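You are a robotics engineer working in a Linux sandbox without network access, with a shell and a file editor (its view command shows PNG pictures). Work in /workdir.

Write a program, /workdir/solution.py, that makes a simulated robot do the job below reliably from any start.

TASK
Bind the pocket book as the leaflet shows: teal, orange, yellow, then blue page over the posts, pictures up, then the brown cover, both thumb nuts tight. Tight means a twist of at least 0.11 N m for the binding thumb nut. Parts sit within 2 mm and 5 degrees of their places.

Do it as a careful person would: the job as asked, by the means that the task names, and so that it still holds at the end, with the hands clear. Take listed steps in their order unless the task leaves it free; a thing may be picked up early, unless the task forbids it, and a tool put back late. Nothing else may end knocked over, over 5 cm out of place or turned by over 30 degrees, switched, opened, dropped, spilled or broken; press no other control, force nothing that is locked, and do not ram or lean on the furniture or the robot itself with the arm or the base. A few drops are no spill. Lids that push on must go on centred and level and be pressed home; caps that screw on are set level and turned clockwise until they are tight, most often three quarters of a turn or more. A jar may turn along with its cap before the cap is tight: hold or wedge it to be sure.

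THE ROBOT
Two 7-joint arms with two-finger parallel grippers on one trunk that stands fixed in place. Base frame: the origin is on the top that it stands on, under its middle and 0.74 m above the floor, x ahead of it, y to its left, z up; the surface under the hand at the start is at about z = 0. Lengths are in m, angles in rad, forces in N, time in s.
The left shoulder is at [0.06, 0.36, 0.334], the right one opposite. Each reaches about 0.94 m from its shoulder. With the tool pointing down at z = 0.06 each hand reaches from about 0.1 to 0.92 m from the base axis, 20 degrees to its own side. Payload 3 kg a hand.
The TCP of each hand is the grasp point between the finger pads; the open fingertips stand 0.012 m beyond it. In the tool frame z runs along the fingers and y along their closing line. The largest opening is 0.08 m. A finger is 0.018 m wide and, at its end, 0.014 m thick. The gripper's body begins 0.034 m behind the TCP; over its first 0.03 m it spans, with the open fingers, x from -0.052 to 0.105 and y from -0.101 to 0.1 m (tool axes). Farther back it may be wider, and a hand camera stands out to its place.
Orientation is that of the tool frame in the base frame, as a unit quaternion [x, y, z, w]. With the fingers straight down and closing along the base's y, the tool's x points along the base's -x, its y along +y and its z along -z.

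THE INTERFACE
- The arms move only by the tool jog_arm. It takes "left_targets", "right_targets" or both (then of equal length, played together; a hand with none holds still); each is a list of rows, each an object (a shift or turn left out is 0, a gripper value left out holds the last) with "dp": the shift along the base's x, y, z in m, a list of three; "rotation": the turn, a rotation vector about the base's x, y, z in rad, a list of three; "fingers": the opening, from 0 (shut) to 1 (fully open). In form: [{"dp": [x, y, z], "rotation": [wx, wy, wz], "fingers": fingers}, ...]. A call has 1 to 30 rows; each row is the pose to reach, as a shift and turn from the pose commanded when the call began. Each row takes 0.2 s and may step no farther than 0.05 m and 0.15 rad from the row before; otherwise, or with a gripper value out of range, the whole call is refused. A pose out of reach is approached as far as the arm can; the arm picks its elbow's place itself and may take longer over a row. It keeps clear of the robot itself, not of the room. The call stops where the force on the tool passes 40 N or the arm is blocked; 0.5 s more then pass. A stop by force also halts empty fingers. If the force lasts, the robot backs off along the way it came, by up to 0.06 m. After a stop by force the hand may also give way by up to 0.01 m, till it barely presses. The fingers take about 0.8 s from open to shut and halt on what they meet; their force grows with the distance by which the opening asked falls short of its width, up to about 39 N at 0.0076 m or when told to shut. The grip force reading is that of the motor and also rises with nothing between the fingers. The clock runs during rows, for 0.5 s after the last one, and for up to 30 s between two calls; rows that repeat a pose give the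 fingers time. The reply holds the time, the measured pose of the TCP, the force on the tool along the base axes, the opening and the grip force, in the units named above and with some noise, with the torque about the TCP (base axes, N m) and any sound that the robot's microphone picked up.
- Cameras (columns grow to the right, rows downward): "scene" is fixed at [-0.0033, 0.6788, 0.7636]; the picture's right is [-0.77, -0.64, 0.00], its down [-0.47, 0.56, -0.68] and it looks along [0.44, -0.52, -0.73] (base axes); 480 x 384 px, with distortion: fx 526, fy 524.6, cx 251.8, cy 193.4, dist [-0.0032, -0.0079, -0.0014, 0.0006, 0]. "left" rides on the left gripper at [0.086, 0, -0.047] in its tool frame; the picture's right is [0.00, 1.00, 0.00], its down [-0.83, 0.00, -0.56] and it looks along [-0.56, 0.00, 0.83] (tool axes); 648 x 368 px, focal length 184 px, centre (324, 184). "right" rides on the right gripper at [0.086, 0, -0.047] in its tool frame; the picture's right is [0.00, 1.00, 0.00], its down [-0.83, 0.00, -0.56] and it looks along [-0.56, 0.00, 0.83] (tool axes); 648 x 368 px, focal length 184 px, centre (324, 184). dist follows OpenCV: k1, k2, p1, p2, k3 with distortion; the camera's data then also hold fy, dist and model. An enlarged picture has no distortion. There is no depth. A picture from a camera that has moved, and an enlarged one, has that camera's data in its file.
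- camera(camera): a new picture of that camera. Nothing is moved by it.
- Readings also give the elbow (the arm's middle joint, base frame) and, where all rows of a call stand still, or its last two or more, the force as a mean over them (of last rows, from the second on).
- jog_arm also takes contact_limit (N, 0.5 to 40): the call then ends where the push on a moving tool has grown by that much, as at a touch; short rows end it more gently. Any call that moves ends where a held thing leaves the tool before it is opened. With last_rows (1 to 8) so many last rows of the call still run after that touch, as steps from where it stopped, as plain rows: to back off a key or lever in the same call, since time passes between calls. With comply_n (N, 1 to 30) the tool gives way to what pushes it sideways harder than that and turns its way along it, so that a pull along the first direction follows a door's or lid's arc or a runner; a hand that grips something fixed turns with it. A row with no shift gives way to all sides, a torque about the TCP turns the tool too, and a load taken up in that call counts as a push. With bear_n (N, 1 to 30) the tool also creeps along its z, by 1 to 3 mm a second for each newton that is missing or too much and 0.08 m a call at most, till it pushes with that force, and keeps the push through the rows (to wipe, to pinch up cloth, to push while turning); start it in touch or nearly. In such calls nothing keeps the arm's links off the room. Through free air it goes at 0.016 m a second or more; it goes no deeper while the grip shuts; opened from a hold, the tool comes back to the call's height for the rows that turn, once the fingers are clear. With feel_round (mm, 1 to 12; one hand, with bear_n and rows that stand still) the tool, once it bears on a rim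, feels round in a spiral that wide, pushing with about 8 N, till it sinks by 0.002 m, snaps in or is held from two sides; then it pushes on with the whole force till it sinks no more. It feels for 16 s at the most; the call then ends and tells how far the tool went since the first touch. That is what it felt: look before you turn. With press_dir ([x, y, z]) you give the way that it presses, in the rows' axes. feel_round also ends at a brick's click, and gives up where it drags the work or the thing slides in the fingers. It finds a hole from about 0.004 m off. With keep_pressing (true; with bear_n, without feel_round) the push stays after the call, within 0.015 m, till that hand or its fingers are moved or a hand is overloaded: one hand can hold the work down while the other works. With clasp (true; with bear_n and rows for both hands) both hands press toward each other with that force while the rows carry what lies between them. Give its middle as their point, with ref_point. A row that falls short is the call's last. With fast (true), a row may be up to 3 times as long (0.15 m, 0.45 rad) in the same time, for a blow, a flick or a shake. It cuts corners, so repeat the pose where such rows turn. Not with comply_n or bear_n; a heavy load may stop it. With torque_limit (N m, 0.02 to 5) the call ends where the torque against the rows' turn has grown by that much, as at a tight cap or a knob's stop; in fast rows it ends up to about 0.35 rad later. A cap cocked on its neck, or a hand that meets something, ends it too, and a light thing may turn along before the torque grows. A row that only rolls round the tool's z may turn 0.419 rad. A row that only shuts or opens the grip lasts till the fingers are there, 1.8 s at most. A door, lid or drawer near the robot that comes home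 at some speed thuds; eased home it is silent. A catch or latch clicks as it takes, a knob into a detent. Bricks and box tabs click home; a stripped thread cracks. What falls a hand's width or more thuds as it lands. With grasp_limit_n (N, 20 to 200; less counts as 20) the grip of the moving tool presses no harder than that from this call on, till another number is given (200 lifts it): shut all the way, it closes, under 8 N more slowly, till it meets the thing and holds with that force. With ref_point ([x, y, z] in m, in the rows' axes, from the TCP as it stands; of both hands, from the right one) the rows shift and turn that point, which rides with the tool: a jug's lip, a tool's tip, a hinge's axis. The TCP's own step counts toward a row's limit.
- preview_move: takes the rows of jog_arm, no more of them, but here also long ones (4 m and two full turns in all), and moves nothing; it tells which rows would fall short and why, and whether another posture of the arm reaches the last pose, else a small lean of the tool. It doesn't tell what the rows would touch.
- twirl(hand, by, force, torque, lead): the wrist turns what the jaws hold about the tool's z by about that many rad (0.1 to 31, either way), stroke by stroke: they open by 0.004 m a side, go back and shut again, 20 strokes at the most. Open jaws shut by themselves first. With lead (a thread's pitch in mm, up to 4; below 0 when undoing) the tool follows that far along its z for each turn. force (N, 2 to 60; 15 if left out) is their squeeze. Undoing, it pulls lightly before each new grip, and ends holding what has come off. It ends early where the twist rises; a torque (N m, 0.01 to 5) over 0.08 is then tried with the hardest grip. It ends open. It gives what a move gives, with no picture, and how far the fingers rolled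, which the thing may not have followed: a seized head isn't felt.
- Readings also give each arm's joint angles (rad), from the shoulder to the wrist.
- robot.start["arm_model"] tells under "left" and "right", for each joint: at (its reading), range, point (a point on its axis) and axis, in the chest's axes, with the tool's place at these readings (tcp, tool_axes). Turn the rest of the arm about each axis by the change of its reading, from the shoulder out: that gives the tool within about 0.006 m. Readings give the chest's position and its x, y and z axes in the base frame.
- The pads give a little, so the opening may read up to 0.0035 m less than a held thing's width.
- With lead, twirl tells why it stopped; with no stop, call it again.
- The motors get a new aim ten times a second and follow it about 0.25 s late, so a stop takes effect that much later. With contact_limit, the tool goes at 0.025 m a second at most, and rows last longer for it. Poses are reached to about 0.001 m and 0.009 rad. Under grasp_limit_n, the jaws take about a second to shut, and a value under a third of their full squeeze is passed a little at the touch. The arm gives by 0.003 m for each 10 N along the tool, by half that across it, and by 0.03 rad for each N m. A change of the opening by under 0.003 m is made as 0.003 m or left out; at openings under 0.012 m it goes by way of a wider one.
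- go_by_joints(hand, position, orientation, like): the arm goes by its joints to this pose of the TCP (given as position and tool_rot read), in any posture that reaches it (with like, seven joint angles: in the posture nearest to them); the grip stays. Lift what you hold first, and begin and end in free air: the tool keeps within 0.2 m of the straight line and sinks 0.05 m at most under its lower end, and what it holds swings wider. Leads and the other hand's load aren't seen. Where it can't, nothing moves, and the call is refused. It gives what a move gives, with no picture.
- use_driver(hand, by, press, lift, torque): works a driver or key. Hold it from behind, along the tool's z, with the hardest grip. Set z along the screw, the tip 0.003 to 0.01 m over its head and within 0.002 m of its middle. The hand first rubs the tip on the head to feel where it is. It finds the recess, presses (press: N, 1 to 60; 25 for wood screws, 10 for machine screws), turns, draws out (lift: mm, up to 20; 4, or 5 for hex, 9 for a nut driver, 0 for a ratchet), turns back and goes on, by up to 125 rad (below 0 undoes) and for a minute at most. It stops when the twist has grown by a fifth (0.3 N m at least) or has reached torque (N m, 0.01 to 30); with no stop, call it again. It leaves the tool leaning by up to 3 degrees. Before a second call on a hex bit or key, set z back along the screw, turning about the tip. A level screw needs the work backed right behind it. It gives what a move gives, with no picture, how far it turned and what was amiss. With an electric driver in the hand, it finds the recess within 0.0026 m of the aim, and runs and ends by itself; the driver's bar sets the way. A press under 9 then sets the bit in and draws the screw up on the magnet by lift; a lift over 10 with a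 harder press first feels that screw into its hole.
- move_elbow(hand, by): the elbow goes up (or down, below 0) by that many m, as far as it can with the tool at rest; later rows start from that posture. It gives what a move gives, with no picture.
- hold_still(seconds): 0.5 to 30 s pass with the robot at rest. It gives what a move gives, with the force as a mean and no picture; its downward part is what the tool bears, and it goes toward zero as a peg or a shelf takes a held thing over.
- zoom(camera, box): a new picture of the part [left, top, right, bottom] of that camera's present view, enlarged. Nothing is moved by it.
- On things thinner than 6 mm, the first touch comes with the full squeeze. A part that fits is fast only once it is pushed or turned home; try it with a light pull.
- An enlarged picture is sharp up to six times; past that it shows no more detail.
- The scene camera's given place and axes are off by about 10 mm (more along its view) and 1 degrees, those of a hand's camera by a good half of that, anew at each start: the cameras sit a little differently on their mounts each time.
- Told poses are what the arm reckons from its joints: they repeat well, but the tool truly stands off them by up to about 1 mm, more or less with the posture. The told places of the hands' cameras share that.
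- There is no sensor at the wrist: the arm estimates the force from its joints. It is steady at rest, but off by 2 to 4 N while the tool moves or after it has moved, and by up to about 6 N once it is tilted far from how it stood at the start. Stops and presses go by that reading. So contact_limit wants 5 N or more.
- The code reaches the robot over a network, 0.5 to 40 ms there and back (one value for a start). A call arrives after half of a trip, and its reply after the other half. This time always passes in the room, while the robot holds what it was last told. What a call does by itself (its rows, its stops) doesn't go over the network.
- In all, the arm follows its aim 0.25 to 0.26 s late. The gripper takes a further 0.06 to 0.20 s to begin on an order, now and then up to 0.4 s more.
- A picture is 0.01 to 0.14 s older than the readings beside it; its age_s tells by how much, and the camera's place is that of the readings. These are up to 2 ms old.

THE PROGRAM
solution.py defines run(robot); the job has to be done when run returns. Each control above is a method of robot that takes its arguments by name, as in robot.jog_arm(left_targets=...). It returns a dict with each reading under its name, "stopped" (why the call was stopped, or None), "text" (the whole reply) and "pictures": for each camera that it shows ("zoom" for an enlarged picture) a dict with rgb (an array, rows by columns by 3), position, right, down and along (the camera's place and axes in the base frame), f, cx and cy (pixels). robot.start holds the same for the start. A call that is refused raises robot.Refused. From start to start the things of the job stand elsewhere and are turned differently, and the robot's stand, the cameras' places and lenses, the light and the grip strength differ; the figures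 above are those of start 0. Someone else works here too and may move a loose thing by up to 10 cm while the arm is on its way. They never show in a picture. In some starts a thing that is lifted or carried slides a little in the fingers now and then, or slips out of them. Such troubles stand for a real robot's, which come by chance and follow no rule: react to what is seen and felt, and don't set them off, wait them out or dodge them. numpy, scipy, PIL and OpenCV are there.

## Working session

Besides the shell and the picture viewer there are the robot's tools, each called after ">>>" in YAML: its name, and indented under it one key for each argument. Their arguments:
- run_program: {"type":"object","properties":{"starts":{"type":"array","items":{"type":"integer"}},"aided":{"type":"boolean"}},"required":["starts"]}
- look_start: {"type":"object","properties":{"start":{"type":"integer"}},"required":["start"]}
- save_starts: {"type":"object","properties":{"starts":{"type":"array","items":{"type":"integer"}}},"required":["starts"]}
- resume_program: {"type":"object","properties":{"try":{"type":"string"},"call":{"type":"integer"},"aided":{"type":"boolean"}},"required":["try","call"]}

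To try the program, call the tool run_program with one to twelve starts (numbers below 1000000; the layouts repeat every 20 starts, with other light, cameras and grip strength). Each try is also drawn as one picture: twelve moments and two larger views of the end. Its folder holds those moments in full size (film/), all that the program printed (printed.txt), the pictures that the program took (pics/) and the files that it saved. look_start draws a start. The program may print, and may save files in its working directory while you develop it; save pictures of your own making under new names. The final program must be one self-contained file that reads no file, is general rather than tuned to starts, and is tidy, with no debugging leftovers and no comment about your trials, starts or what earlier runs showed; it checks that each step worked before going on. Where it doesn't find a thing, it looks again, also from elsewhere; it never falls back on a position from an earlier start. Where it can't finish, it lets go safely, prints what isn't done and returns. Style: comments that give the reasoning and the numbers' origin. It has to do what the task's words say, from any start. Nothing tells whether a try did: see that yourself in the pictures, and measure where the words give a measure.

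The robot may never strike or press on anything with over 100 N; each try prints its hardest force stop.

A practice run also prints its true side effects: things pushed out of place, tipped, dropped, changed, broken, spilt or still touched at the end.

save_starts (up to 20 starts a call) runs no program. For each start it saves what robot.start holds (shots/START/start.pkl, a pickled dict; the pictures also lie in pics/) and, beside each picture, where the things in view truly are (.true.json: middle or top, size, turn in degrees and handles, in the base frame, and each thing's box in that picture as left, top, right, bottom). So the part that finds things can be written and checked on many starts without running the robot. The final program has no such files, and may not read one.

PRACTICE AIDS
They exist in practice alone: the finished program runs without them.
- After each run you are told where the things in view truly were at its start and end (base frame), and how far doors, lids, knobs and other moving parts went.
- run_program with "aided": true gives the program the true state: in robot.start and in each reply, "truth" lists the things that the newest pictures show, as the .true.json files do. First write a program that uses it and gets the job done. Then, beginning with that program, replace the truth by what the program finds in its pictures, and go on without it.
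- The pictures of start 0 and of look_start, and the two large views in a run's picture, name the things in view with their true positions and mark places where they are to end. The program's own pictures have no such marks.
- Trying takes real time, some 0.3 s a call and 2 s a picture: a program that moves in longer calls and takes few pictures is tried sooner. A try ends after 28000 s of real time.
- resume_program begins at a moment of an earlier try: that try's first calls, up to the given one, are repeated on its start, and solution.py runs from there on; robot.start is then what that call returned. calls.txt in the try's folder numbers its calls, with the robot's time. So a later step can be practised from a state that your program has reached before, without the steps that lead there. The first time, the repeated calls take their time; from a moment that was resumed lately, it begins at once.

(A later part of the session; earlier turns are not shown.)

View /tmp/a.png

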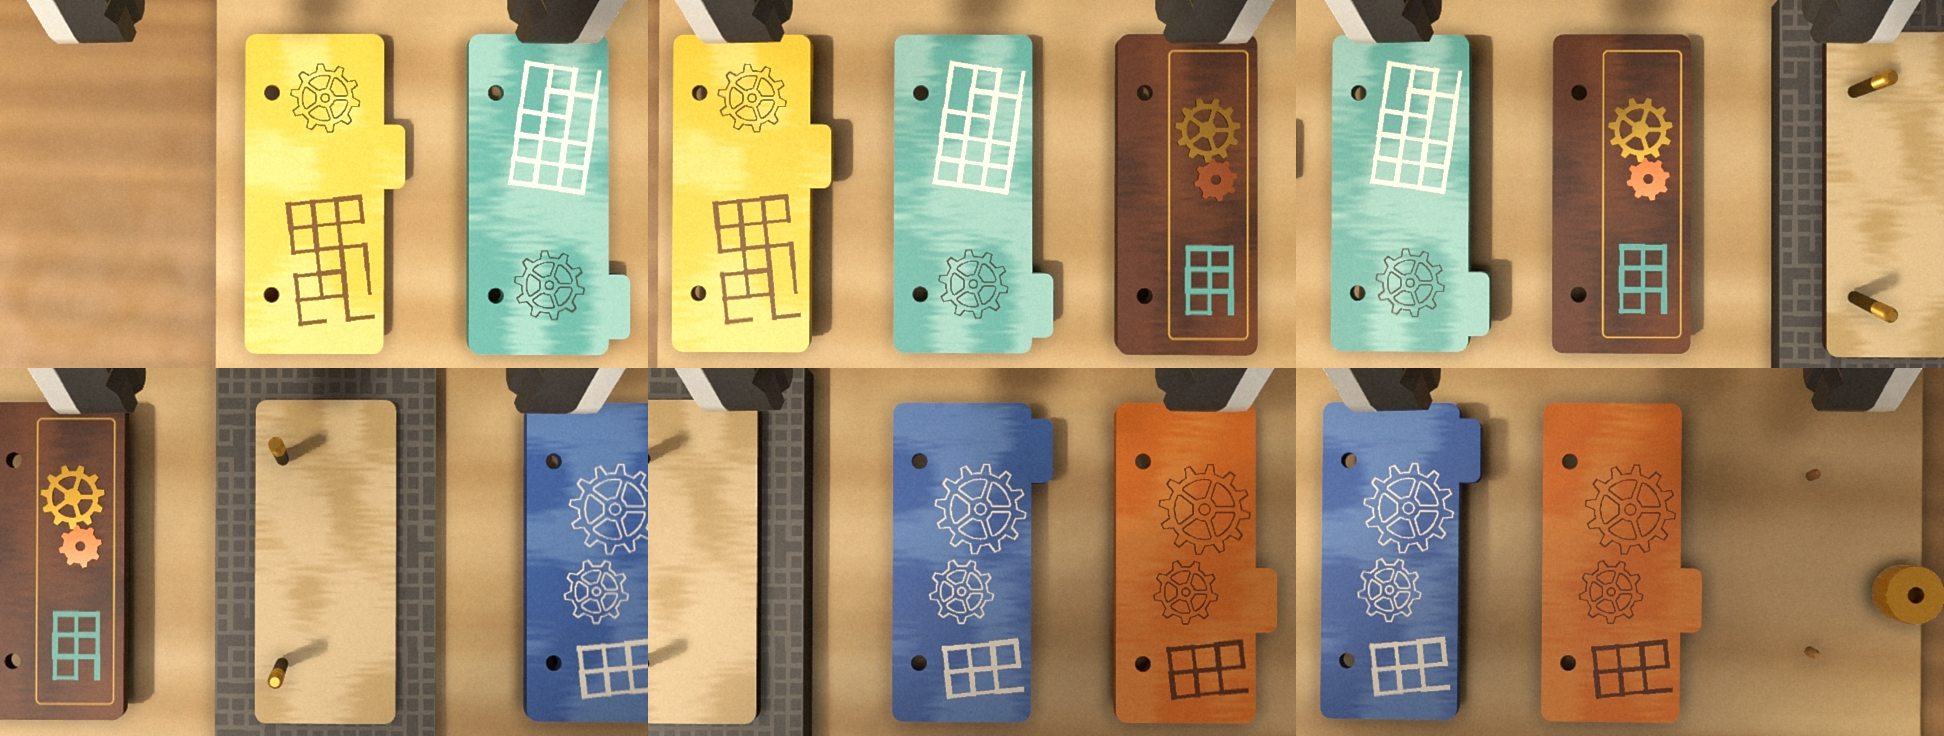

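View /tmp/b.png

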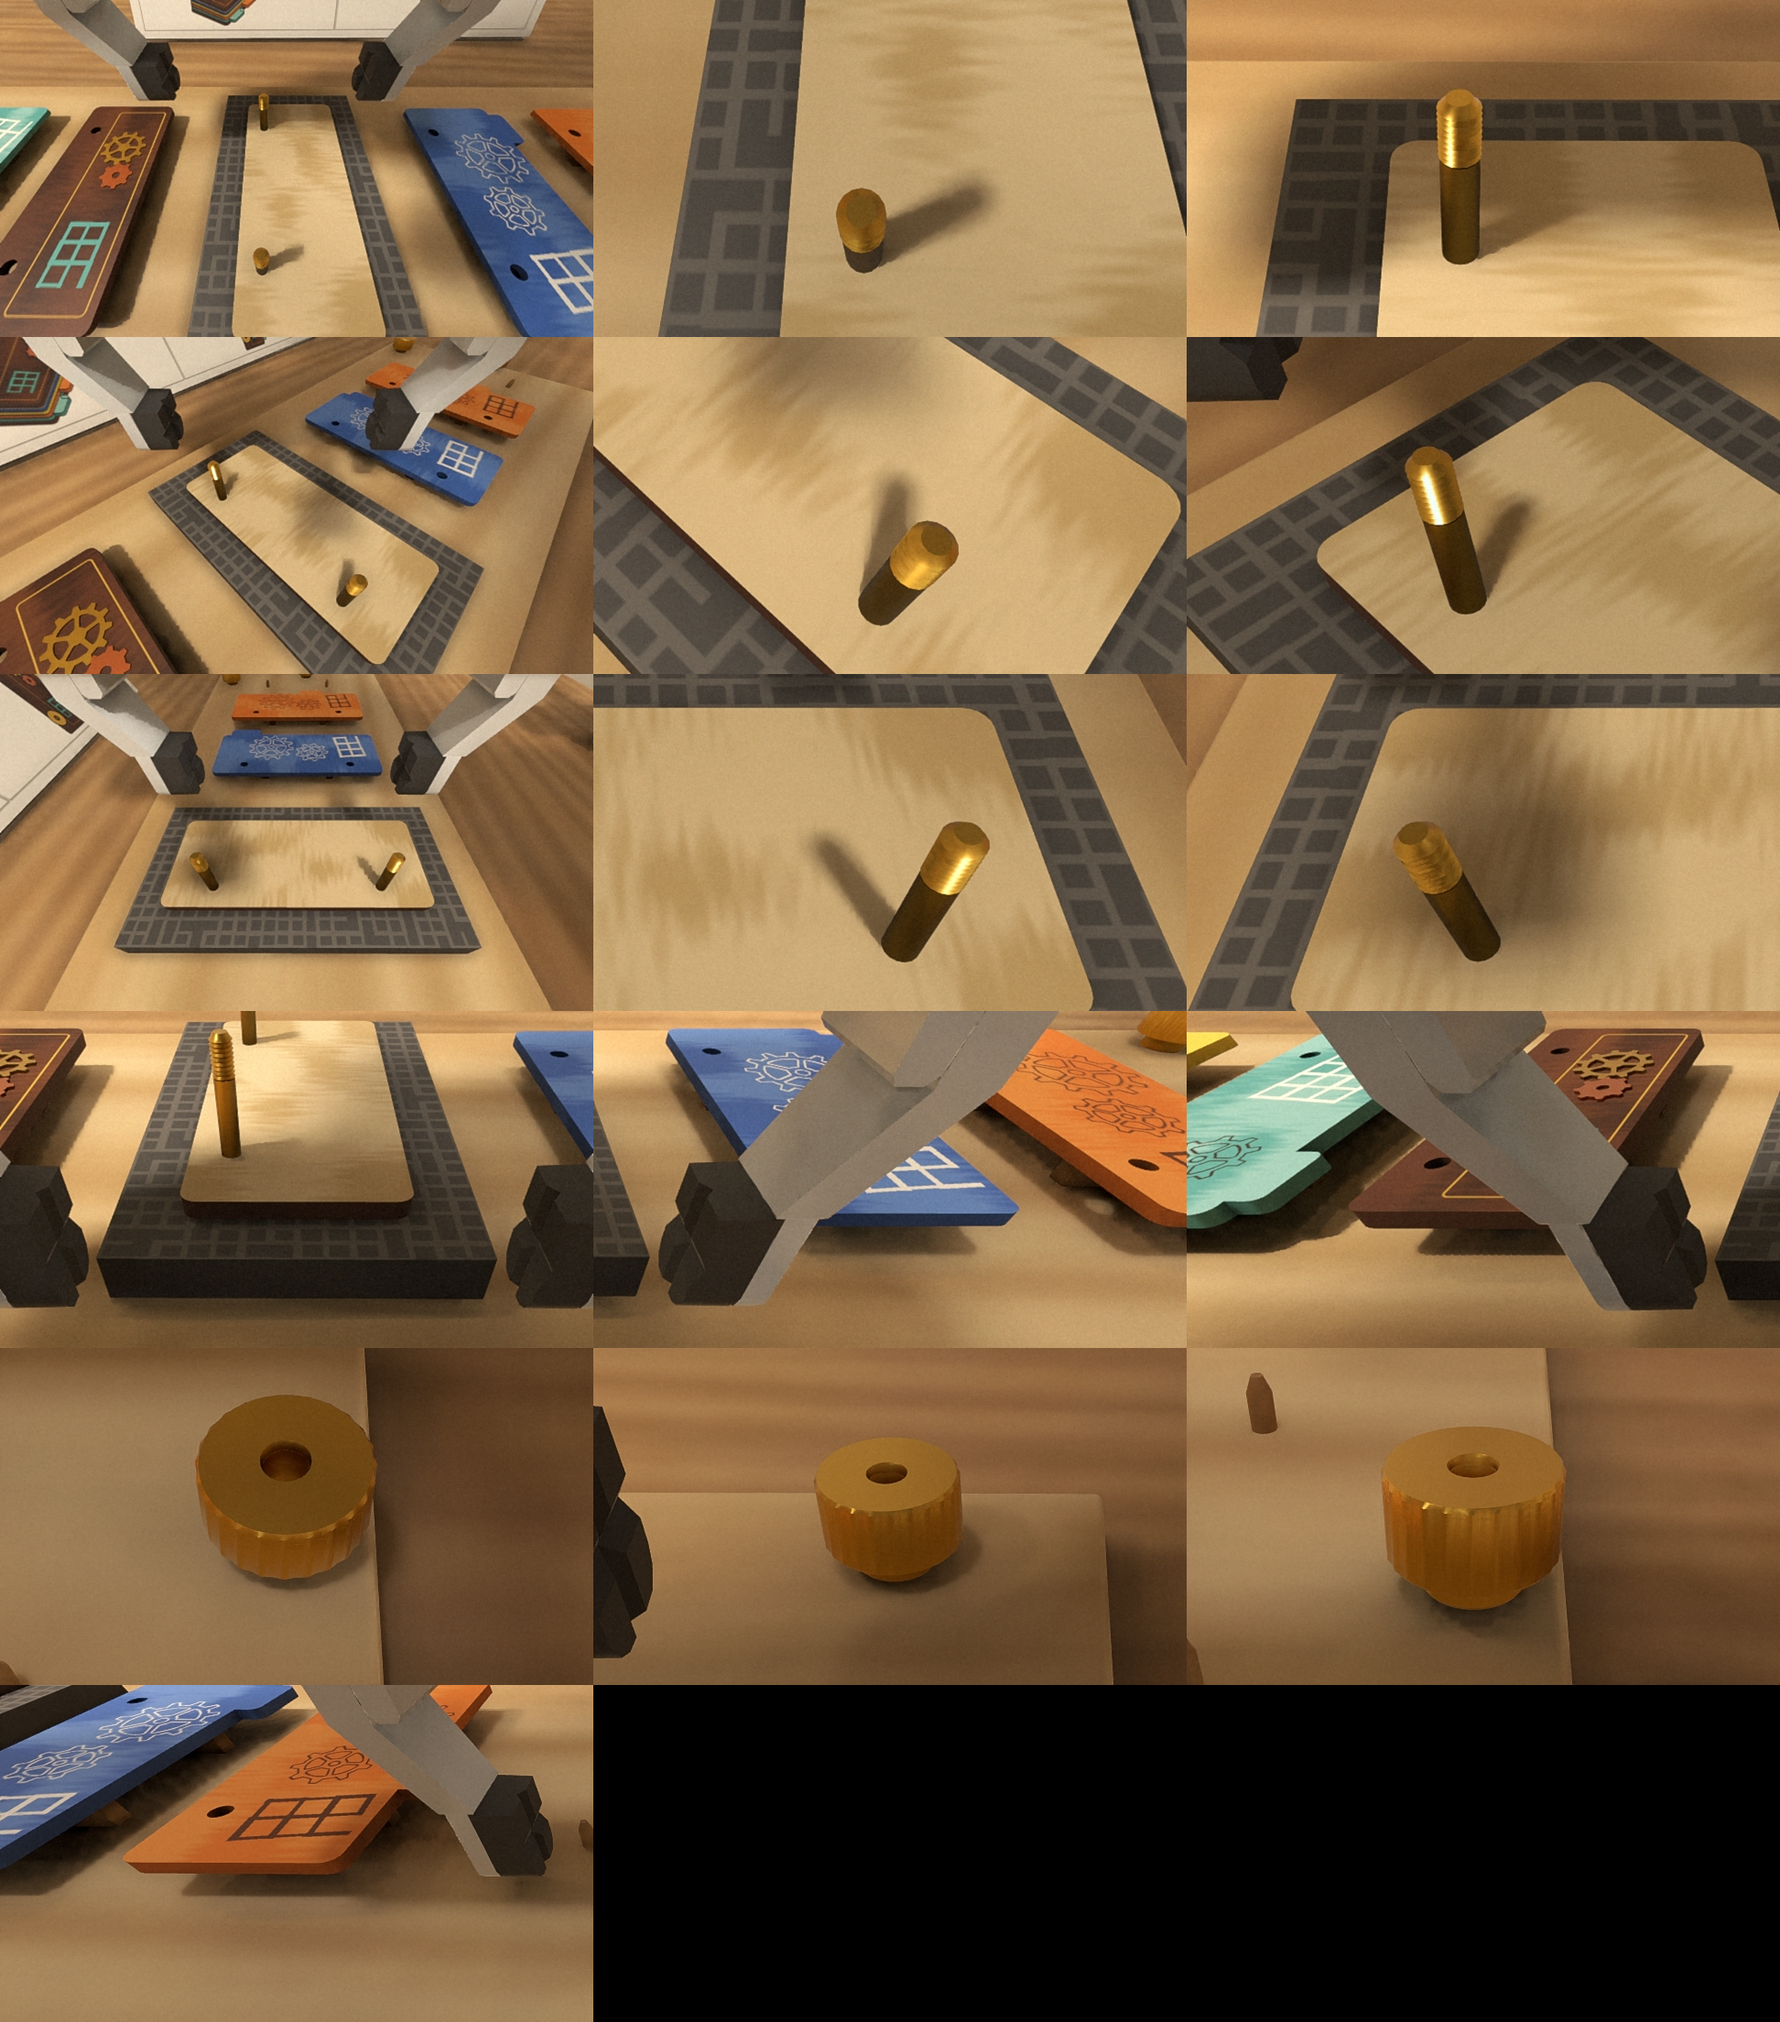

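```bash
mkdir -p /workdir/dev; cd /workdir
cat > dev/kin.py <<'EOF'
import numpy as np, pickle
from scipy.spatial.transform import Rotation as Rot
class Kin:
    def __init__(s, m, chest):
        s.at=np.array(m['at']); s.rng=np.array(m['range']); s.pt=np.array(m['point'])+chest; s.ax=np.array(m['axis']); s.ax/=np.linalg.norm(s.ax,axis=1)[:,None]
        s.tcp=np.array(m['tcp'])+chest; s.R0=np.array(m['tool_axes']).T
    def fk(s,q):
        R=np.eye(3); t=np.zeros(3); A=[];P=[]
        for i in range(7):
            a=R@s.ax[i]; p=R@s.pt[i]+t; A.append(a);P.append(p)
            Ri=Rot.from_rotvec(a*(q[i]-s.at[i])).as_matrix()
            R=Ri@R; t=Ri@(t-p)+p
        return R@s.tcp+t, R@s.R0, np.array(A), np.array(P)
if __name__=='__main__':
    np.set_printoptions(precision=4,suppress=True,linewidth=200)
    d=pickle.load(open('shots/0/start.pkl','rb'))
    k=Kin(d['arm_model']['left'],np.array(d['chest position']))
    for q4 in (0.105,0.3,0.467,0.7,1.0,2.7,2.8,2.9,2.95,3.0,3.037):
        p,R,A,P=k.fk([0,0,0,q4,0,1,0]); print(q4,np.linalg.norm(P[5]-P[0]))
    p,R,A,P=k.fk(k.at); print(R.T@(P[5]-p), R.T@(P[6]-p))
    print(k.fk([0.684, 0.213, 0.007, 2.925, -0.977, 0.002, 1.672])[:2])
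EOF
python3 dev/kin.py; python3 -c "
import json
for i in range(20):
    t=json.load(open(f'shots/{i}/pics/000_scene.true.json'))['things']
    for x in t:
        if 'nut' in x['name'] and x['tilt']: print(i,x)
"
```

```text
0.105 0.7078057866571058
0.3 0.7169675827347604
0.467 0.7194483050771727
0.7 0.7146063917956222
1.0 0.6942545206475891
2.7 0.3212118242354402
2.8 0.2894200108727022
2.9 0.25714128075761805
2.95 0.24087415544114077
3.0 0.22455823037918643
3.037 0.2124728018893692
[ 0.0877  0.0079 -0.207 ] [ 0.  -0.  -0.1]
(array([0.2302, 0.1249, 0.0349]), array([[-1.    , -0.004 ,  0.0021],
       [-0.004 ,  1.    , -0.0015],
       [-0.0021, -0.0015, -1.    ]]))
1 {'name': 'binding thumb nut', 'centre': [0.212, -0.032, 0.01], 'size': [0.022, 0.022, 0.014], 'yaw': 151.0, 'tilt': 51, 'foot_top_z': [-0.005, 0.025], 'box': [250, 296, 259, 307]}
15 {'name': 'binding thumb nut', 'centre': [0.429, -0.229, 0.009], 'size': [0.022, 0.022, 0.014], 'yaw': 163.0, 'tilt': 20, 'foot_top_z': [-0.003, 0.02]}
17 {'name': 'binding thumb nut', 'centre': [0.383, -0.093, 0.011], 'size': [0.022, 0.022, 0.014], 'yaw': -87.0, 'tilt': 90, 'foot_top_z': [-0.003, 0.024], 'box': [368, 257, 380, 267]}
19 {'name': 'binding thumb nut', 'centre': [0.209, 0.126, 0.009], 'size': [0.022, 0.022, 0.014], 'yaw': 104.0, 'tilt': 39, 'foot_top_z': [-0.005, 0.024], 'box': [361, 229, 374, 242]}
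```

```bash
cd /workdir
cat > solution.py <<'EOF'
import numpy as np, pickle
from scipy.spatial.transform import Rotation as Rot
np.set_printoptions(precision=2,suppress=True,linewidth=200)
def run(robot):
    st = {'r': robot.start}
    cmd = {h:(np.array(robot.start[h+'_position']), Rot.from_quat(robot.start[h+'_tool_rot'])) for h in ('left','right')}
    def go(hand, p, R=None, fingers=None, step=0.04, hold=1, show=True, **kw):
        p0,R0 = cmd[hand]
        if R is None: R=R0
        p=np.array(p,float)
        dp = p - p0
        w = (R*R0.inv()).as_rotvec()
        n = int(max(1, np.ceil(np.linalg.norm(dp)/step), np.ceil(np.linalg.norm(w)/0.13)))
        rows = [dict(dp=list(dp*(i+1)/n), rotation=list(w*(i+1)/n)) for i in range(n)]
        if fingers is not None:
            for x in rows: x['fingers'] = fingers
        rows += [rows[-1]]*hold
        st['r'] = r = robot.jog_arm(**{hand+'_targets': rows}, **kw)
        pm=np.array(r[hand+'_position']); Rm=Rot.from_quat(r[hand+'_tool_rot'])
        cmd[hand]=(pm,Rm) if r['stopped'] else (p,R)
        if show: print(hand, 'to',p*1000,'d',dp*1000,w*1000, 'err',(pm-p)*1000, (Rm*R.inv()).as_rotvec()*1000, 'F',r[hand+'_contact_force'],r[hand+'_gripper_width'],r['stopped'], 't',r['clock'])
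        return r
    down = Rot.from_quat([0,1,0,0]); tilt=Rot.from_rotvec([0,0.6,0])*down
    go('left', [0.42,0.31,0.33], down)
    print(robot.preview_move(left_targets=[dict(dp=[-0.15,0,-0.1]),dict(dp=[-0.17,0,-0.3]),dict(dp=[-0.1,-0.3,-0.3])]))
    print(robot.preview_move(left_targets=[dict(dp=[-0.0,0,-0.1])]))
    go('left', [0.33,0.125,0.09], tilt)
    rng=np.random.default_rng(0)
    c=np.array([0.33,0.125,0.09])
    for i in range(3): go('left',c,tilt,hold=3)
    for i in range(12):
        go('left',c+rng.normal(size=3)*0.0005,Rot.from_rotvec(rng.normal(size=3)*0.004)*tilt)
    for i in range(6):
        go('left',c+[0,0.06*(-1)**i,0],tilt,hold=3); go('left',c,tilt,hold=3); go('left',c-[0,0,0.01],tilt,step=0.002)
    for R in (tilt,down):
        for f in (1,0.6,0.1):
            go('left',[0.405,0.125,0.07],R,fingers=f,hold=4)
            go('left',[0.405,0.125,0.028],R,hold=2)
            r=go('left',[0.405,0.125,0.016],R,step=0.0006,contact_limit=5)
            print('touch',r['left_position'],r['left_contact_force'])
    print(r['text'])
    go('left',[0.405,0.125,0.07],R,fingers=1,hold=4)
EOF
```

```text
(no output)
```

>>> run_program:
  starts: [0]
  aided: true

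```text
start 0: the program ran to its end; ended at 86 s after 56 calls; force stops 0; side effects: none; picture: runs/004_start0/film.png
truly, at the start (base frame, m): back cover with posts middle [0.32, 0.125, 0.033], turned -90.0 degrees; teal tabbed page middle [0.32, 0.307, 0.019], turned -90.0 degrees; orange tabbed page middle [0.32, -0.065, 0.019], turned -90.0 degrees; yellow tabbed page middle [0.32, 0.391, 0.019], turned -90.0 degrees; blue tabbed page middle [0.32, 0.019, 0.019], turned -90.0 degrees; brown front cover middle [0.32, 0.227, 0.019], turned -90.0 degrees; binding thumb nut middle [0.309, -0.173, 0.016], turned -158.0 degrees; binding thumb nut middle [0.399, -0.151, 0.016], turned 45.0 degrees; binding leaflet middle [0.608, 0.069, 0.133], turned -89.0 degrees; binding project board middle [0.32, 0.125, 0.01], turned -90.0 degrees
truly, at the end (base frame, m): back cover with posts middle [0.32, 0.124, 0.033], turned -90.0 degrees; teal tabbed page middle [0.32, 0.306, 0.019], turned -90.0 degrees; orange tabbed page middle [0.32, -0.066, 0.019], turned -90.0 degrees; yellow tabbed page middle [0.32, 0.39, 0.019], turned -90.0 degrees; blue tabbed page middle [0.32, 0.018, 0.019], turned -90.0 degrees; brown front cover middle [0.32, 0.226, 0.019], turned -90.0 degrees; binding project board middle [0.32, 0.124, 0.01], turned -90.0 degrees; binding leaflet middle [0.608, 0.069, 0.133], turned -89.0 degrees
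 0.6, -0.9] 0.08 stopped in row 15 (left hand): the force on the tool changed by as much as was asked; the commanded pose now lies on the row's line, as far along as the tool got t 70.3
touch [0.4043, 0.1249, 0.0213] [-1.3, 0.6, -0.9]
left to [405. 125.  70.] d [ 0.7  0.1 48.7] [-4. -2. -6.] err [-0.5  0.5 -0.1] [-4. -4. -4.] F [-0.9, 0.6, -1.7] 0.048 None t 72.0
left to [405. 125.  28.] d [  0.   0. -42.] [0. 0. 0.] err [0.2 0.1 0.2] [-4. -4. -4.] F [-2.1, -0.4, -1.0] 0.048 None t 73.4
left to [405. 125.  16.] d [  0.   0. -12.] [0. 0. 0.] err [0.6 0.4 5.2] [-4. -4. -4.] F [-0.3, 1.2, -0.3] 0.0479 stopped in row 14 (left hand): the force on the tool changed by as much as was asked; the commanded pose now lies on the row's line, as far along as the tool got t 76.8
touch [0.4056, 0.1254, 0.0212] [-0.3, 1.2, -0.3]
left to [405. 125.  70.] d [-0.6 -0.4 48.8] [4. 4. 4.] err [-1.1 -0.3 -0.4] [ 4.  0. -4.] F [1.0, 0.5, -1.2] 0.0079 None t 78.5
left to [405. 125.  28.] d [  0.   0. -42.] [0. 0. 0.] err [-0.5 -0.5  0.2] [ 4.  0. -4.] F [-1.0, -1.4, 0.3] 0.0079 None t 79.9
left to [405. 125.  16.] d [  0.   0. -12.] [0. 0. 0.] err [-0.3 -0.3  5. ] [ 2.  0. -4.] F [-0.7, 0.8, 0.0] 0.0079 stopped in row 17 (left hand): the force on the tool changed by as much as was asked; the commanded pose now lies on the row's line, as far along as the tool got t 83.8
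touch [0.4047, 0.1247, 0.021] [-0.7, 0.8, 0.0]
clock: 83.8
left_position: [0.4047, 0.1247, 0.021]
left_tool_rot: [0.002, 1.0, 0.001, 0.0]
left_contact_force: [-0.7, 0.8, 0.0]
left_torque: [-0.05, -0.17, 0.17]
left_gripper_width: 0.0079
left_grasp_force: 0.0
left_joint angles: [0.529, 0.38, 0.044, 2.62, -0.127, 0.145, 0.691]
left_elbow: [0.226, 0.2588, 0.597]
right_position: [0.5745, -0.1905, 0.3451]
right_tool_rot: [0.0, 1.0, 0.0, 0.0]
right_contact_force: [-0.6, -0.3, -0.2]
right_torque: [0.11, -0.1, -0.11]
right_gripper_width: 0.08
right_grasp_force: 0.0
right_joint angles: [0.239, -0.026, 0.079, 2.066, 0.003, 1.101, 0.316]
right_elbow: [0.1298, -0.3359, 0.652]
left joints allow a turn about the tool's z of: [5.061, -2.269]
chest position: [0.0001, 0.0002, 0.334]
chest axes: [[1.0, 0.0, 0.0], [0.0, 1.0, 0.0], [0.0, 0.0, 1.0]]
stopped in row 17 (left hand): the force on the tool changed by as much as was asked; the commanded pose now lies on the row's line, as far along as the tool got
left to [405. 125.  70.] d [ 0.3  0.3 49. ] [-2.  0.  4.] err [-0.3  0.3  0. ] [ 2. -2.  6.] F [-0.2, 0.2, -2.4] 0.0798 None t 85.5
```

```bash
cd /workdir; cut -c1-900 runs/004_start0/printed.txt
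```

```text
left to [420. 310. 330.] d [-148.5   -2.6   15.4] [0. 0. 0.] err [-0.1 -0.1 -0.6] [0. 0. 0.] F [-0.2, -1.0, -1.0] 0.08 None t 1.6
{'stopped': None, 'text': "left hand would fall short: row 1, 2, 3 (row 1: the arm would meet the robot's body; short by 0.017 m and 0.0 rad; another posture of the arm reaches the last pose)", 'left hand would fall short': "row 1, 2, 3 (row 1: the arm would meet the robot's body; short by 0.017 m and 0.0 rad; another posture of the arm reaches the last pose)", 'truth': [{'name': 'back cover with posts', 'centre': [0.32, 0.125, 0.033], 'size': [0.052, 0.12, 0.027], 'yaw': -90.0, 'tilt': 0, 'foot_top_z': [0.019, 0.047]}, {'name': 'teal tabbed page', 'centre': [0.32, 0.307, 0.019], 'size': [0.06, 0.12, 0.003], 'yaw': -90.0, 'tilt': 0, 'foot_top_z': [0.017, 0.02]}, {'name': 'orange tabbed page', 'centre': [0.32, -0.065, 0.019], 'size': [0.06, 0.12, 0.003], 'yaw': -90.0, 'tilt': 0, 'foot_top_z': [0.017, 0.02]}, {'name': 'yellow tabbed page', 'centre': [0.32, 0.391, 0.019], 'size': [0.06, 0.1
{'stopped': None, 'text': 'every row is in reach', 'every row is in reach': '', 'truth': [{'name': 'back cover with posts', 'centre': [0.32, 0.125, 0.033], 'size': [0.052, 0.12, 0.027], 'yaw': -90.0, 'tilt': 0, 'foot_top_z': [0.019, 0.047]}, {'name': 'teal tabbed page', 'centre': [0.32, 0.307, 0.019], 'size': [0.06, 0.12, 0.003], 'yaw': -90.0, 'tilt': 0, 'foot_top_z': [0.017, 0.02]}, {'name': 'orange tabbed page', 'centre': [0.32, -0.065, 0.019], 'size': [0.06, 0.12, 0.003], 'yaw': -90.0, 'tilt': 0, 'foot_top_z': [0.017, 0.02]}, {'name': 'yellow tabbed page', 'centre': [0.32, 0.391, 0.019], 'size': [0.06, 0.12, 0.003], 'yaw': -90.0, 'tilt': 0, 'foot_top_z': [0.017, 0.02]}, {'name': 'blue tabbed page', 'centre': [0.32, 0.019, 0.019], 'size': [0.06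, 0.12, 0.003], 'yaw': -90.0, 'tilt': 0, 'foot_top_z': [0.017, 0.02]}, {'name': 'brown front cover', 'centre': [0.32, 0.227, 0.019], 'size': [0.
left to [330. 125.  90.] d [ -90. -185. -240.] [  0. 600.   0.] err [-0.6 -0.4 -0.6] [ 2.5  -1.39  1.32] F [0.3, -1.2, -1.5] 0.08 None t 4.0
left to [330. 125.  90.] d [0. 0. 0.] [0. 0. 0.] err [-0.3 -0.1 -0.3] [ 2.5  -3.3   1.32] F [0.2, -1.2, -1.4] 0.08 None t 5.4
left to [330. 125.  90.] d [0. 0. 0.] [0. 0. 0.] err [-0.3 -0.1 -0.3] [ 2.5  -3.3   1.32] F [0.1, -1.1, -1.4] 0.08 None t 6.7
left to [330. 125.  90.] d [0. 0. 0.] [0. 0. 0.] err [-0.3 -0.1 -0.3] [ 2.5  -3.3   1.32] F [0.2, -1.1, -1.5] 0.08 None t 8.1
left to [330.06 124.93  90.32] d [ 0.06 -0.07  0.32] [ 0.42 -2.14  1.45] err [-0.46  0.07  0.28] [ 2.08 -1.15 -0.13] F [0.7, -0.4, -2.7] 0.08 None t 9.0
left to [330.65 125.47  89.65] d [ 0.59  0.54 -0.67] [-5.48 -0.35 -1.29] err [-0.45  0.13 -0.05] [-0.67  1.11  1.6 ] F [-0.4, 0.0, -2.1] 0.08 None t 9.9
left to [328.84 124.89  89.38] d [-1.81 -0.58 -0.27] [ 2.13  0.31 -1.43] err [-0.04 -0.49  0.22] [-2.8   0.8   3.03] F [0.3, 0.7, -1.3] 0.08 None t 10.9
left to [330.21 125.52  89.94] d [1.37 0.63 0.56] [ 8.39 -0.49  2.68] err [ 0.09  0.08 -0.54] [ 1.45 -0.64  0.64] F [-0.7, -0.3, -1.7] 0.08 None t 11.8
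left to [330.45 125.05  89.63] d [ 0.25 -0.47 -0.31] [-9.15  0.82 -0.54] err [ 0.25  0.05 -0.23] [-2.04  0.45  0.89] F [-1.7, 0.5, -1.2] 0.08 None t 12.8
left to [329.5  124.9   89.92] d [-0.96 -0.15  0.29] [5.85 2.69 0.54] err [-0.2  -0.2  -0.32] [ 0.34  2.17 -0.1 ] F [0.5, -0.8, -1.8] 0.08 None t 13.8
left to [329.67 124.94  90.39] d [0.18 0.04 0.47] [ 3.82 -5.9   4.63] err [-0.17 -0.44  0.01] [ 0.94  1.75 -4.  ] F [-0.4, -0.8, -1.9] 0.08 None t 14.7
left to [330.67 125.39  90.13] d [ 1.    0.46 -0.26] [-7.27 10.84  1.8 ] err [ 0.23 -0.39 -0.13] [ 2.32 -2.8   2.3 ] F [0.5, -0.9, -2.4] 0.08 None t 15.7
left to [330.9  125.66  90.18] d [0.23 0.27 0.05] [-3.57 -5.87 -5.2 ] err [-0.1  -0.66 -0.18] [-0.9  -0.78 -0.85] F [-0.5, 0.1, -3.4] 0.08 None t 16.6
left to [329.36 125.2   90.21] d [-1.54 -0.46  0.04] [ 7.62 -4.72 -5.26] err [0.04 0.   0.09] [-2.21 -4.88  4.54] F [-0.7, 0.8, -2.8] 0.08 None t 17.5
left to [329.78 124.42  90.87] d [ 0.43 -0.78  0.65] [-4.76  6.06  1.61] err [ 0.22 -0.12  0.13] [4.49 1.71 2.35] F [-0.5, -1.5, -1.9] 0.08 None t 18.5
left to [330.79 125.66  90.32] d [ 1.01  1.25 -0.55] [-6.83 -1.1   3.77] err [-0.19 -0.66 -0.22] [ 3.09 -1.59 -0.96] F [0.1, -0.8, -1.7] 0.08 None t 19.4
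left to [330. 185.  90.] d [-0.79 59.34 -0.32] [ 8.81 -0.21 -2.73] err [-0.1 -0.2  0.2] [-3.23  3.03  3.09] F [1.0, -1.5, -1.9] 0.08 None t 21.0
left to [330. 125.  90.] d [  0. -60.   0.] [0. 0. 0.] err [-0.1 -0.5 -0.1] [-3.23  3.03  3.09] F [-0.8, -0.7, -3.5] 0.08 None t 22.5
left to [330. 125.  80.] d [  0.   0. -10.] [0. 0. 0.] err [ 0.2 -0.5 -0.1] [-3.23  3.03  3.09] F [-1.2, -0.1, -1.4] 0.08 None t 24.3
left to [330.  65.  90.] d [  0. -60.  10.] [0. 0. 0.] err [ 0.  -0.4  0.1] [-3.23  3.03  3.09] F [-0.3, -0.2, -1.8] 0.08 None t 25.9
left to [330. 125.  90.] d [ 0. 60.  0.] [0. 0. 0.] err [ 0.4 -0.5 -0.5] [-3.23  3.03  3.09] F [-0.5, -1.1, -1.4] 0.08 None t 27.4
left to [330. 125.  80.] d [  0.   0. -10.] [0. 0. 0.] err [-0.1 -0.2 -0.3] [-3.23  3.03  3.09] F [0.1, -0.3, -0.6] 0.08 None t 29.1
left to [330. 185.  90.] d [ 0. 60. 10.] [0. 0. 0.] err [-0.4 -0.3 -0.4] [-3.23  3.03  3.09] F [0.1, -1.4, -1.5] 0.08 None t 30.7
left to [330. 125.  90.] d [  0. -60.   0.] [0. 0. 0.] err [-0.2  0.1 -0.3] [-3.23  3.03  3.09] F [1.0, -0.4, -0.9] 0.08 None t 32.2
left to [330. 125.  80.] d [  0.   0. -10.] [0. 0. 0.] err [ 0.3 -0.1 -0.5] [-3.23  3.03  3.09] F [-0.4, -1.2, -0.3] 0.08 None t 34.0
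left to [330.  65.  90.] d [  0. -60.  10.] [0. 0. 0.] err [ 0.2 -0.4 -0.1] [-3.23  3.03  3.09] F [-0.3, -0.7, -1.7] 0.08 None t 35.6
left to [330. 125.  90.] d [ 0. 60.  0.] [0. 0. 0.] err [ 0.1 -0.4 -0.3] [-3.23  3.03  3.09] F [0.4, -1.3, -2.3] 0.08 None t 37.1
left to [330. 125.  80.] d [  0.   0. -10.] [0. 0. 0.] err [ 0.1 -0.5  0. ] [-3.23  3.03  3.09] F [0.6, -0.3, -1.6] 0.08 None t 38.9
left to [330. 185.  90.] d [ 0. 60. 10.] [0. 0. 0.] err [-0.1 -0.5 -0.2] [-3.23  3.03  3.09] F [-0.5, -1.6, -1.6] 0.08 None t 40.4
left to [330. 125.  90.] d [  0. -60.   0.] [0. 0. 0.] err [-0.4  0.  -0.2] [-3.23  3.03  3.09] F [-0.3, 0.3, -1.3] 0.08 None t 42.0
left to [330. 125.  80.] d [  0.   0. -10.] [0. 0. 0.] err [ 0.2 -0.3 -0.4] [-3.23  3.03  3.09] F [-0.4, -1.2, -2.4] 0.08 None t 43.7
left to [330.  65.  90.] d [  0. -60.  10.] [0. 0. 0.] err [-0.4 -0.6 -0.5] [-3.23  3.03  3.09] F [-0.4, 0.0, -0.4] 0.08 None t 45.2
left to [330. 125.  90.] d [ 0. 60.  0.] [0. 0. 0.] err [ 0.  -0.4  0.3] [-3.23  3.03  3.09] F [-0.4, -1.5, -2.1] 0.08 None t 46.8
left to [330. 125.  80.] d [  0.   0. -10.] [0. 0. 0.] err [-0.1 -0.1 -0.3] [-3.23  3.03  3.09] F [-0.1, -0.6, -0.8] 0.08 None t 48.5
left to [405. 125.  70.] d [ 75.   0. -10.] [0. 0. 0.] err [-0.2  0.2 -0.1] [-3.23  3.03  3.09] F [-0.4, -0.7, -2.5] 0.08 None t 50.3
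left to [405. 125.  28.] d [  0.   0. -42.] [0. 0. 0.] err [0.1 0.  0. ] [-3.23  3.03  3.09] F [0.2, -0.9, -0.8] 0.08 None t 51.6
left to [405. 125.  16.] d [  0.   0. -12.] [0. 0. 0.] err [ 0.8 -0.7 10.3] [0.   1.12 0.  ] F [0.3, 0.6, -0.6] 0.08 stopped in row 7 (left hand): the force on the tool changed by as much as was asked; the commanded pose now lies on the row's line, as far along as the tool got t 53.6
touch [0.4058, 0.1243, 0.0263] [0.3, 0.6, -0.6]
left to [405. 125.  70.] d [-0.8  0.7 43.7] [ 0.   -1.12  0.  ] err [-1.3  0.7 -0.3] [-0.59  1.12 -1.91] F [-0.2, 0.6, -2.1] 0.048 None t 55.4
left to [405. 125.  28.] d [  0.   0. -42.] [0. 0. 0.] err [-0.9  0.5 -0.1] [-1.91  3.03  0.59] F [-0.2, -1.4, -1.9] 0.048 None t 56.7
left to [405. 125.  16.] d [  0.   0. -12.] [0. 0. 0.] err [-0.5  0.3 11. ] [0.   3.03 0.  ] F [0.1, -0.3, -1.8] 0.048 stopped in row 4 (left hand): the force on the tool changed by as much as was asked; the commanded pose now lies on the row's line, as far along as the tool got t 58.1
touch [0.4045, 0.1253, 0.027] [0.1, -0.3, -1.8]
left to [405. 125.  70.] d [ 0.5 -0.3 43. ] [ 0.   -3.03  0.  ] err [-0.4  0.3 -0.2] [-2.5  -1.39 -1.32] F [0.6, -0.6, -2.8] 0.008 None t 59.9
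left to [405. 125.  28.] d [  0.   0. -42.] [0. 0. 0.] err [-0.3  0.1 -0.4] [-2.5  -1.39 -1.32] F [-1.1, -1.6, -1.6] 0.008 None t 61.2
left to [405. 125.  16.] d [  0.   0. -12.] [0. 0. 0.] err [ 0.4  0.  10.3] [-2.5  -1.39 -1.32] F [0.2, -0.7, -0.3] 0.008 stopped in row 7 (left hand): the force on the tool changed by as much as was asked; the commanded pose now lies on the row's line, as far along as the tool got t 63.1
touch [0.4054, 0.125, 0.0263] [0.2, -0.7, -0.3]
left to [405. 125.  70.] d [-0.4  0.  43.7] [   2.03 -598.61    2.03] err [-0.9 -0.3  0.5] [4. 2. 6.] F [-1.5, 1.0, -1.3] 0.08 None t 65.4
left to [405. 125.  28.] d [  0.   0. -42.] [0. 0. 0.] err [-1.1  0.   0.3] [4. 2. 6.] F [-1.6, -0.6, -1.0] 0.08 None t 66.8
left to [405. 125.  16.] d [  0.   0. -12.] [0. 0. 0.] err [-0.7 -0.1  5.3] [4. 2. 6.] F [-1.3, 0.6, -0.9] 0.08 stopped in row 15 (left hand): the force on the tool changed by as much as was asked; the commanded pose now lies on the row's line, as far along as the tool got t 70.3
touch [0.4043, 0.1249, 0.0213] [-1.3, 0.6, -0.9]
left to [405. 125.  70.] d [ 0.7  0.1 48.7] [-4. -2. -6.] err [-0.5  0.5 -0.1] [-4. -4. -4.] F [-0.9, 0.6, -1.7] 0.048 None t 72.0
left to [405. 125.  28.] d [  0.   0. -42.] [0. 0. 0.] err [0.2 0.1 0.2] [-4. -4. -4.] F [-2.1, -0.4, -1.0] 0.048 None t 73.4
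left to [405. 125.  16.] d [  0.   0. -12.] [0. 0. 0.] err [0.6 0.4 5.2] [-4. -4. -4.] F [-0.3, 1.2, -0.3] 0.0479 stopped in row 14 (left hand): the force on the tool changed by as much as was asked; the commanded pose now lies on the row's line, as far along as the tool got t 76.8
touch [0.4056, 0.1254, 0.0212] [-0.3, 1.2, -0.3]
left to [405. 125.  70.] d [-0.6 -0.4 48.8] [4. 4. 4.] err [-1.1 -0.3 -0.4] [ 4.  0. -4.] F [1.0, 0.5, -1.2] 0.0079 None t 78.5
left to [405. 125.  28.] d [  0.   0. -42.] [0. 0. 0.] err [-0.5 -0.5  0.2] [ 4.  0. -4.] F [-1.0, -1.4, 0.3] 0.0079 None t 79.9
left to [405. 125.  16.] d [  0.   0. -12.] [0. 0. 0.] err [-0.3 -0.3  5. ] [ 2.  0. -4.] F [-0.7, 0.8, 0.0] 0.0079 stopped in row 17 (left hand): the force on the tool changed by as much as was asked; the commanded pose now lies on the row's line, as far along as the tool got t 83.8
touch [0.4047, 0.1247, 0.021] [-0.7, 0.8, 0.0]
clock: 83.8
left_position: [0.4047, 0.1247, 0.021]
left_tool_rot: [0.002, 1.0, 0.001, 0.0]
left_contact_force: [-0.7, 0.8, 0.0]
left_torque: [-0.05, -0.17, 0.17]
left_gripper_width: 0.0079
left_grasp_force: 0.0
left_joint angles: [0.529, 0.38, 0.044, 2.62, -0.127, 0.145, 0.691]
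left_elbow: [0.226, 0.2588, 0.597]
right_position: [0.5745, -0.1905, 0.3451]
right_tool_rot: [0.0, 1.0, 0.0, 0.0]
right_contact_force: [-0.6, -0.3, -0.2]
right_torque: [0.11, -0.1, -0.11]
right_gripper_width: 0.08
right_grasp_force: 0.0
right_joint angles: [0.239, -0.026, 0.079, 2.066, 0.003, 1.101, 0.316]
right_elbow: [0.1298, -0.3359, 0.652]
left joints allow a turn about the tool's z of: [5.061, -2.269]
chest position: [0.0001, 0.0002, 0.334]
chest axes: [[1.0, 0.0, 0.0], [0.0, 1.0, 0.0], [0.0, 0.0, 1.0]]
stopped in row 17 (left hand): the force on the tool changed by as much as was asked; the commanded pose now lies on the row's line, as far along as the tool got
left to [405. 125.  70.] d [ 0.3  0.3 49. ] [-2.  0.  4.] err [-0.3  0.3  0. ] [ 2. -2.  6.] F [-0.2, 0.2, -2.4] 0.0798 None t 85.5
```

```bash
cd /workdir
cat > dev/arm0.py <<'EOF'
import numpy as np, pickle, cv2
from scipy.spatial.transform import Rotation as Rot
np.set_printoptions(precision=2,suppress=True,linewidth=200)

def pose(p=(0,0,0), w=(0,0,0)):
    T=np.eye(4); T[:3,:3]=Rot.from_rotvec(w).as_matrix(); T[:3,3]=p; return T
def inv(T): return np.linalg.inv(T)
def rotvec(R): return Rot.from_matrix(R[:3,:3]).as_rotvec()
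DOWN=pose(w=(0,np.pi,0))
def tool(p,yaw=0.0,tilt=0.0): return pose(p,(0,0,yaw))@pose(w=(0,tilt,0))@DOWN
MOUNT=np.eye(4); MOUNT[:3,:3]=np.array([[0,1,0],[-0.8268,0,-0.5625],[-0.5625,0,0.8268]]).T; MOUNT[:3,3]=[0.0858,0,-0.0473]
LOG=[]
class Arm:
    def __init__(s,robot,hand):
        s.robot,s.hand=robot,hand; s.read(robot.start); s.cmd=s.T.copy()
    def read(s,r):
        s.r=r; s.T=pose(r[s.hand+'_position'],Rot.from_quat(r[s.hand+'_tool_rot']).as_rotvec())
        s.width=r[s.hand+'_gripper_width']; s.force=np.array(r.get(s.hand+'_mean force',r[s.hand+'_contact_force']))
    def move(s,*way,step=0.04,turn=0.13,hold=1,fingers=None,show=False,**kw):
        rows=[]; a=s.cmd
        for b in way:
            d=b[:3,3]-a[:3,3]; w=rotvec(b@inv(a))
            n=int(max(1,np.ceil(np.linalg.norm(d)/step),np.ceil(np.linalg.norm(w)/turn)))
            for i in range(1,n+1):
                T=pose(w=w*i/n)@a; T[:3,3]=a[:3,3]+d*i/n; rows.append(T)
            a=b
        rows+=[a]*hold
        for k in range(0,len(rows),30):
            part=rows[k:k+30]
            t=[dict(dp=(T[:3,3]-s.cmd[:3,3]).tolist(),rotation=rotvec(T@inv(s.cmd)).tolist()) for T in part]
            if fingers is not None: t[0]['fingers']=fingers
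            s.read(s.robot.jog_arm(**{s.hand+'_targets':t},**kw))
            if s.r['stopped'] or 'bear_n' in kw:
                P=np.array([T[:3,3] for T in [s.cmd]+part]); 
                s.cmd=s.T.copy(); break
            s.cmd=part[-1].copy()
        if show or s.r['stopped']: print(s.hand,'at',s.T[:3,3]*1000,'err',(s.T[:3,3]-a[:3,3])*1000,rotvec(s.T@inv(a))*1000,'F',s.force,'Tq',s.r[s.hand+'_torque'],'w',s.width,s.r[s.hand+'_grasp_force'],s.r['stopped'],'t',s.r['clock'])
        return s.r
    def shift(s,d,**kw): return s.move(pose(d)@s.cmd,**kw)
    def look(s,pt,rad,tag):
        q=(inv(s.T@MOUNT)@np.r_[pt,1])[:3]
        u=324+183.7*q[0]/q[2]; v=184+183.7*q[1]/q[2]; h=max(31,183.7*rad/q[2])
        box=[int(max(0,u-h)),int(max(0,v-h)),int(min(648,u+h)),int(min(368,v+h))]
        try: z=s.robot.zoom(camera=s.hand,box=box)
        except s.robot.Refused as e: print('refused',tag,box,e); return
        LOG.append((tag,s.hand,z['pictures']['zoom'],s.T.copy(),z.get('truth')))
    def snap(s,tag):
        z=s.robot.camera(camera=s.hand); LOG.append((tag,s.hand,z['pictures'][s.hand],s.T.copy(),z.get('truth')))
def truth(r,name): return [t for t in r['truth'] if name in t['name']]
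EOF
cat > dev/e4.py <<'EOF'
def run(robot):
    L,R=Arm(robot,'left'),Arm(robot,'right')
    try:
        L.move(tool([0.44,0.31,0.34]),tool([0.36,0.311,0.12],0,0.6))
        R.move(tool([0.44,-0.19,0.34]),tool([0.30,-0.02,0.10],np.pi/2))
        for name,y,gx,gy,top in (('teal',.311,0,0,.020),('orange',-.061,0.013,0,.020),('yellow',.395,0.014,-0.004,.020),('blue',.023,-0.014,0,.020),('brown',.227,-0.014,0,.021)):
            k=['teal','orange','yellow','blue','brown'].index(name)
            if k==1: R.move(tool([0.32,-0.1,0.2],np.pi/2),tool([0.45,-0.3,0.4],0))
            # the finger's low corner is 15 mm under the TCP, and 0.6 mm ahead
            g=np.array([0.32+gx,y+gy,0.014+0.015])
            L.move(tool(g+[0,0,0.06],0,0.6),fingers=0.9)
            L.move(tool(g,0,0.6),step=0.015,show=True)
            L.look([0.32,y,0.02],0.075,name+'_open')
            if k==0: R.look(g-[0,0.04,0],0.03,'side_open')
            L.move(L.cmd,fingers=0,grasp_limit_n=20,hold=5,show=True)
            L.look([0.32,y,0.02],0.075,name+'_shut')
            L.shift([0,0,0.04],step=0.01,show=True)
            L.look([0.32,y,0.06],0.075,name+'_lift')
            if k==0: R.look(L.T[:3,3]-[0,0.03,0],0.03,'side_lift')
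            L.shift([0,0.125-y,0],show=True)
            L.look([0.32,0.125,0.06],0.075,name+'_over')
            if k==0: R.look([0.32,0.125,0.05],0.06,'side_over')
            L.shift([0,0,-0.008],step=0.004,show=True)
            L.shift([0,0,-0.032+0.006+0.003*k+0.0035],step=0.0015,contact_limit=6,show=True)
            L.look([0.32,0.125,0.03],0.075,name+'_down')
            if k==0: R.look([0.32,0.125,0.03],0.06,'side_down')
            L.move(L.cmd,fingers=0.9,hold=3,show=True)
            L.shift([0,0,0.06],step=0.02)
            L.look([0.32,0.125,0.03],0.075,name+'_done')
            print(truth(L.r,name),truth(L.r,'back'))
    finally:
        pickle.dump(LOG,open('log.pkl','wb'))
EOF
cat dev/arm0.py dev/e4.py > solution.py
cat > dev/sheet.py <<'EOF'
import pickle,sys,re
from PIL import Image, ImageDraw
import numpy as np
def sheet(ims,name,cols=3,scale=1.0):
    w,h=int(648*scale),int(368*scale)
    W=Image.new('RGB',(w*cols,h*((len(ims)+cols-1)//cols)))
    for k,(tag,rgb) in enumerate(ims):
        im=Image.fromarray(rgb).rotate(180).resize((w,h),Image.LANCZOS); ImageDraw.Draw(im).text((3,3),tag,fill=(255,0,255)); W.paste(im,((k%cols)*w,(k//cols)*h))
    W.save(name)
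if __name__=='__main__':
    o=pickle.load(open(sys.argv[1]+'/log.pkl','rb'))
    sel=[(f'{i} {t[0]}',t[2]['rgb']) for i,t in enumerate(o) if re.search(sys.argv[2],f'{i} {t[0]}')]
    sheet(sel,'/tmp/s.png',int(sys.argv[3]) if len(sys.argv)>3 else 3,float(sys.argv[4]) if len(sys.argv)>4 else 0.75)
    print(len(sel))
EOF
```

```text
(no output)
```

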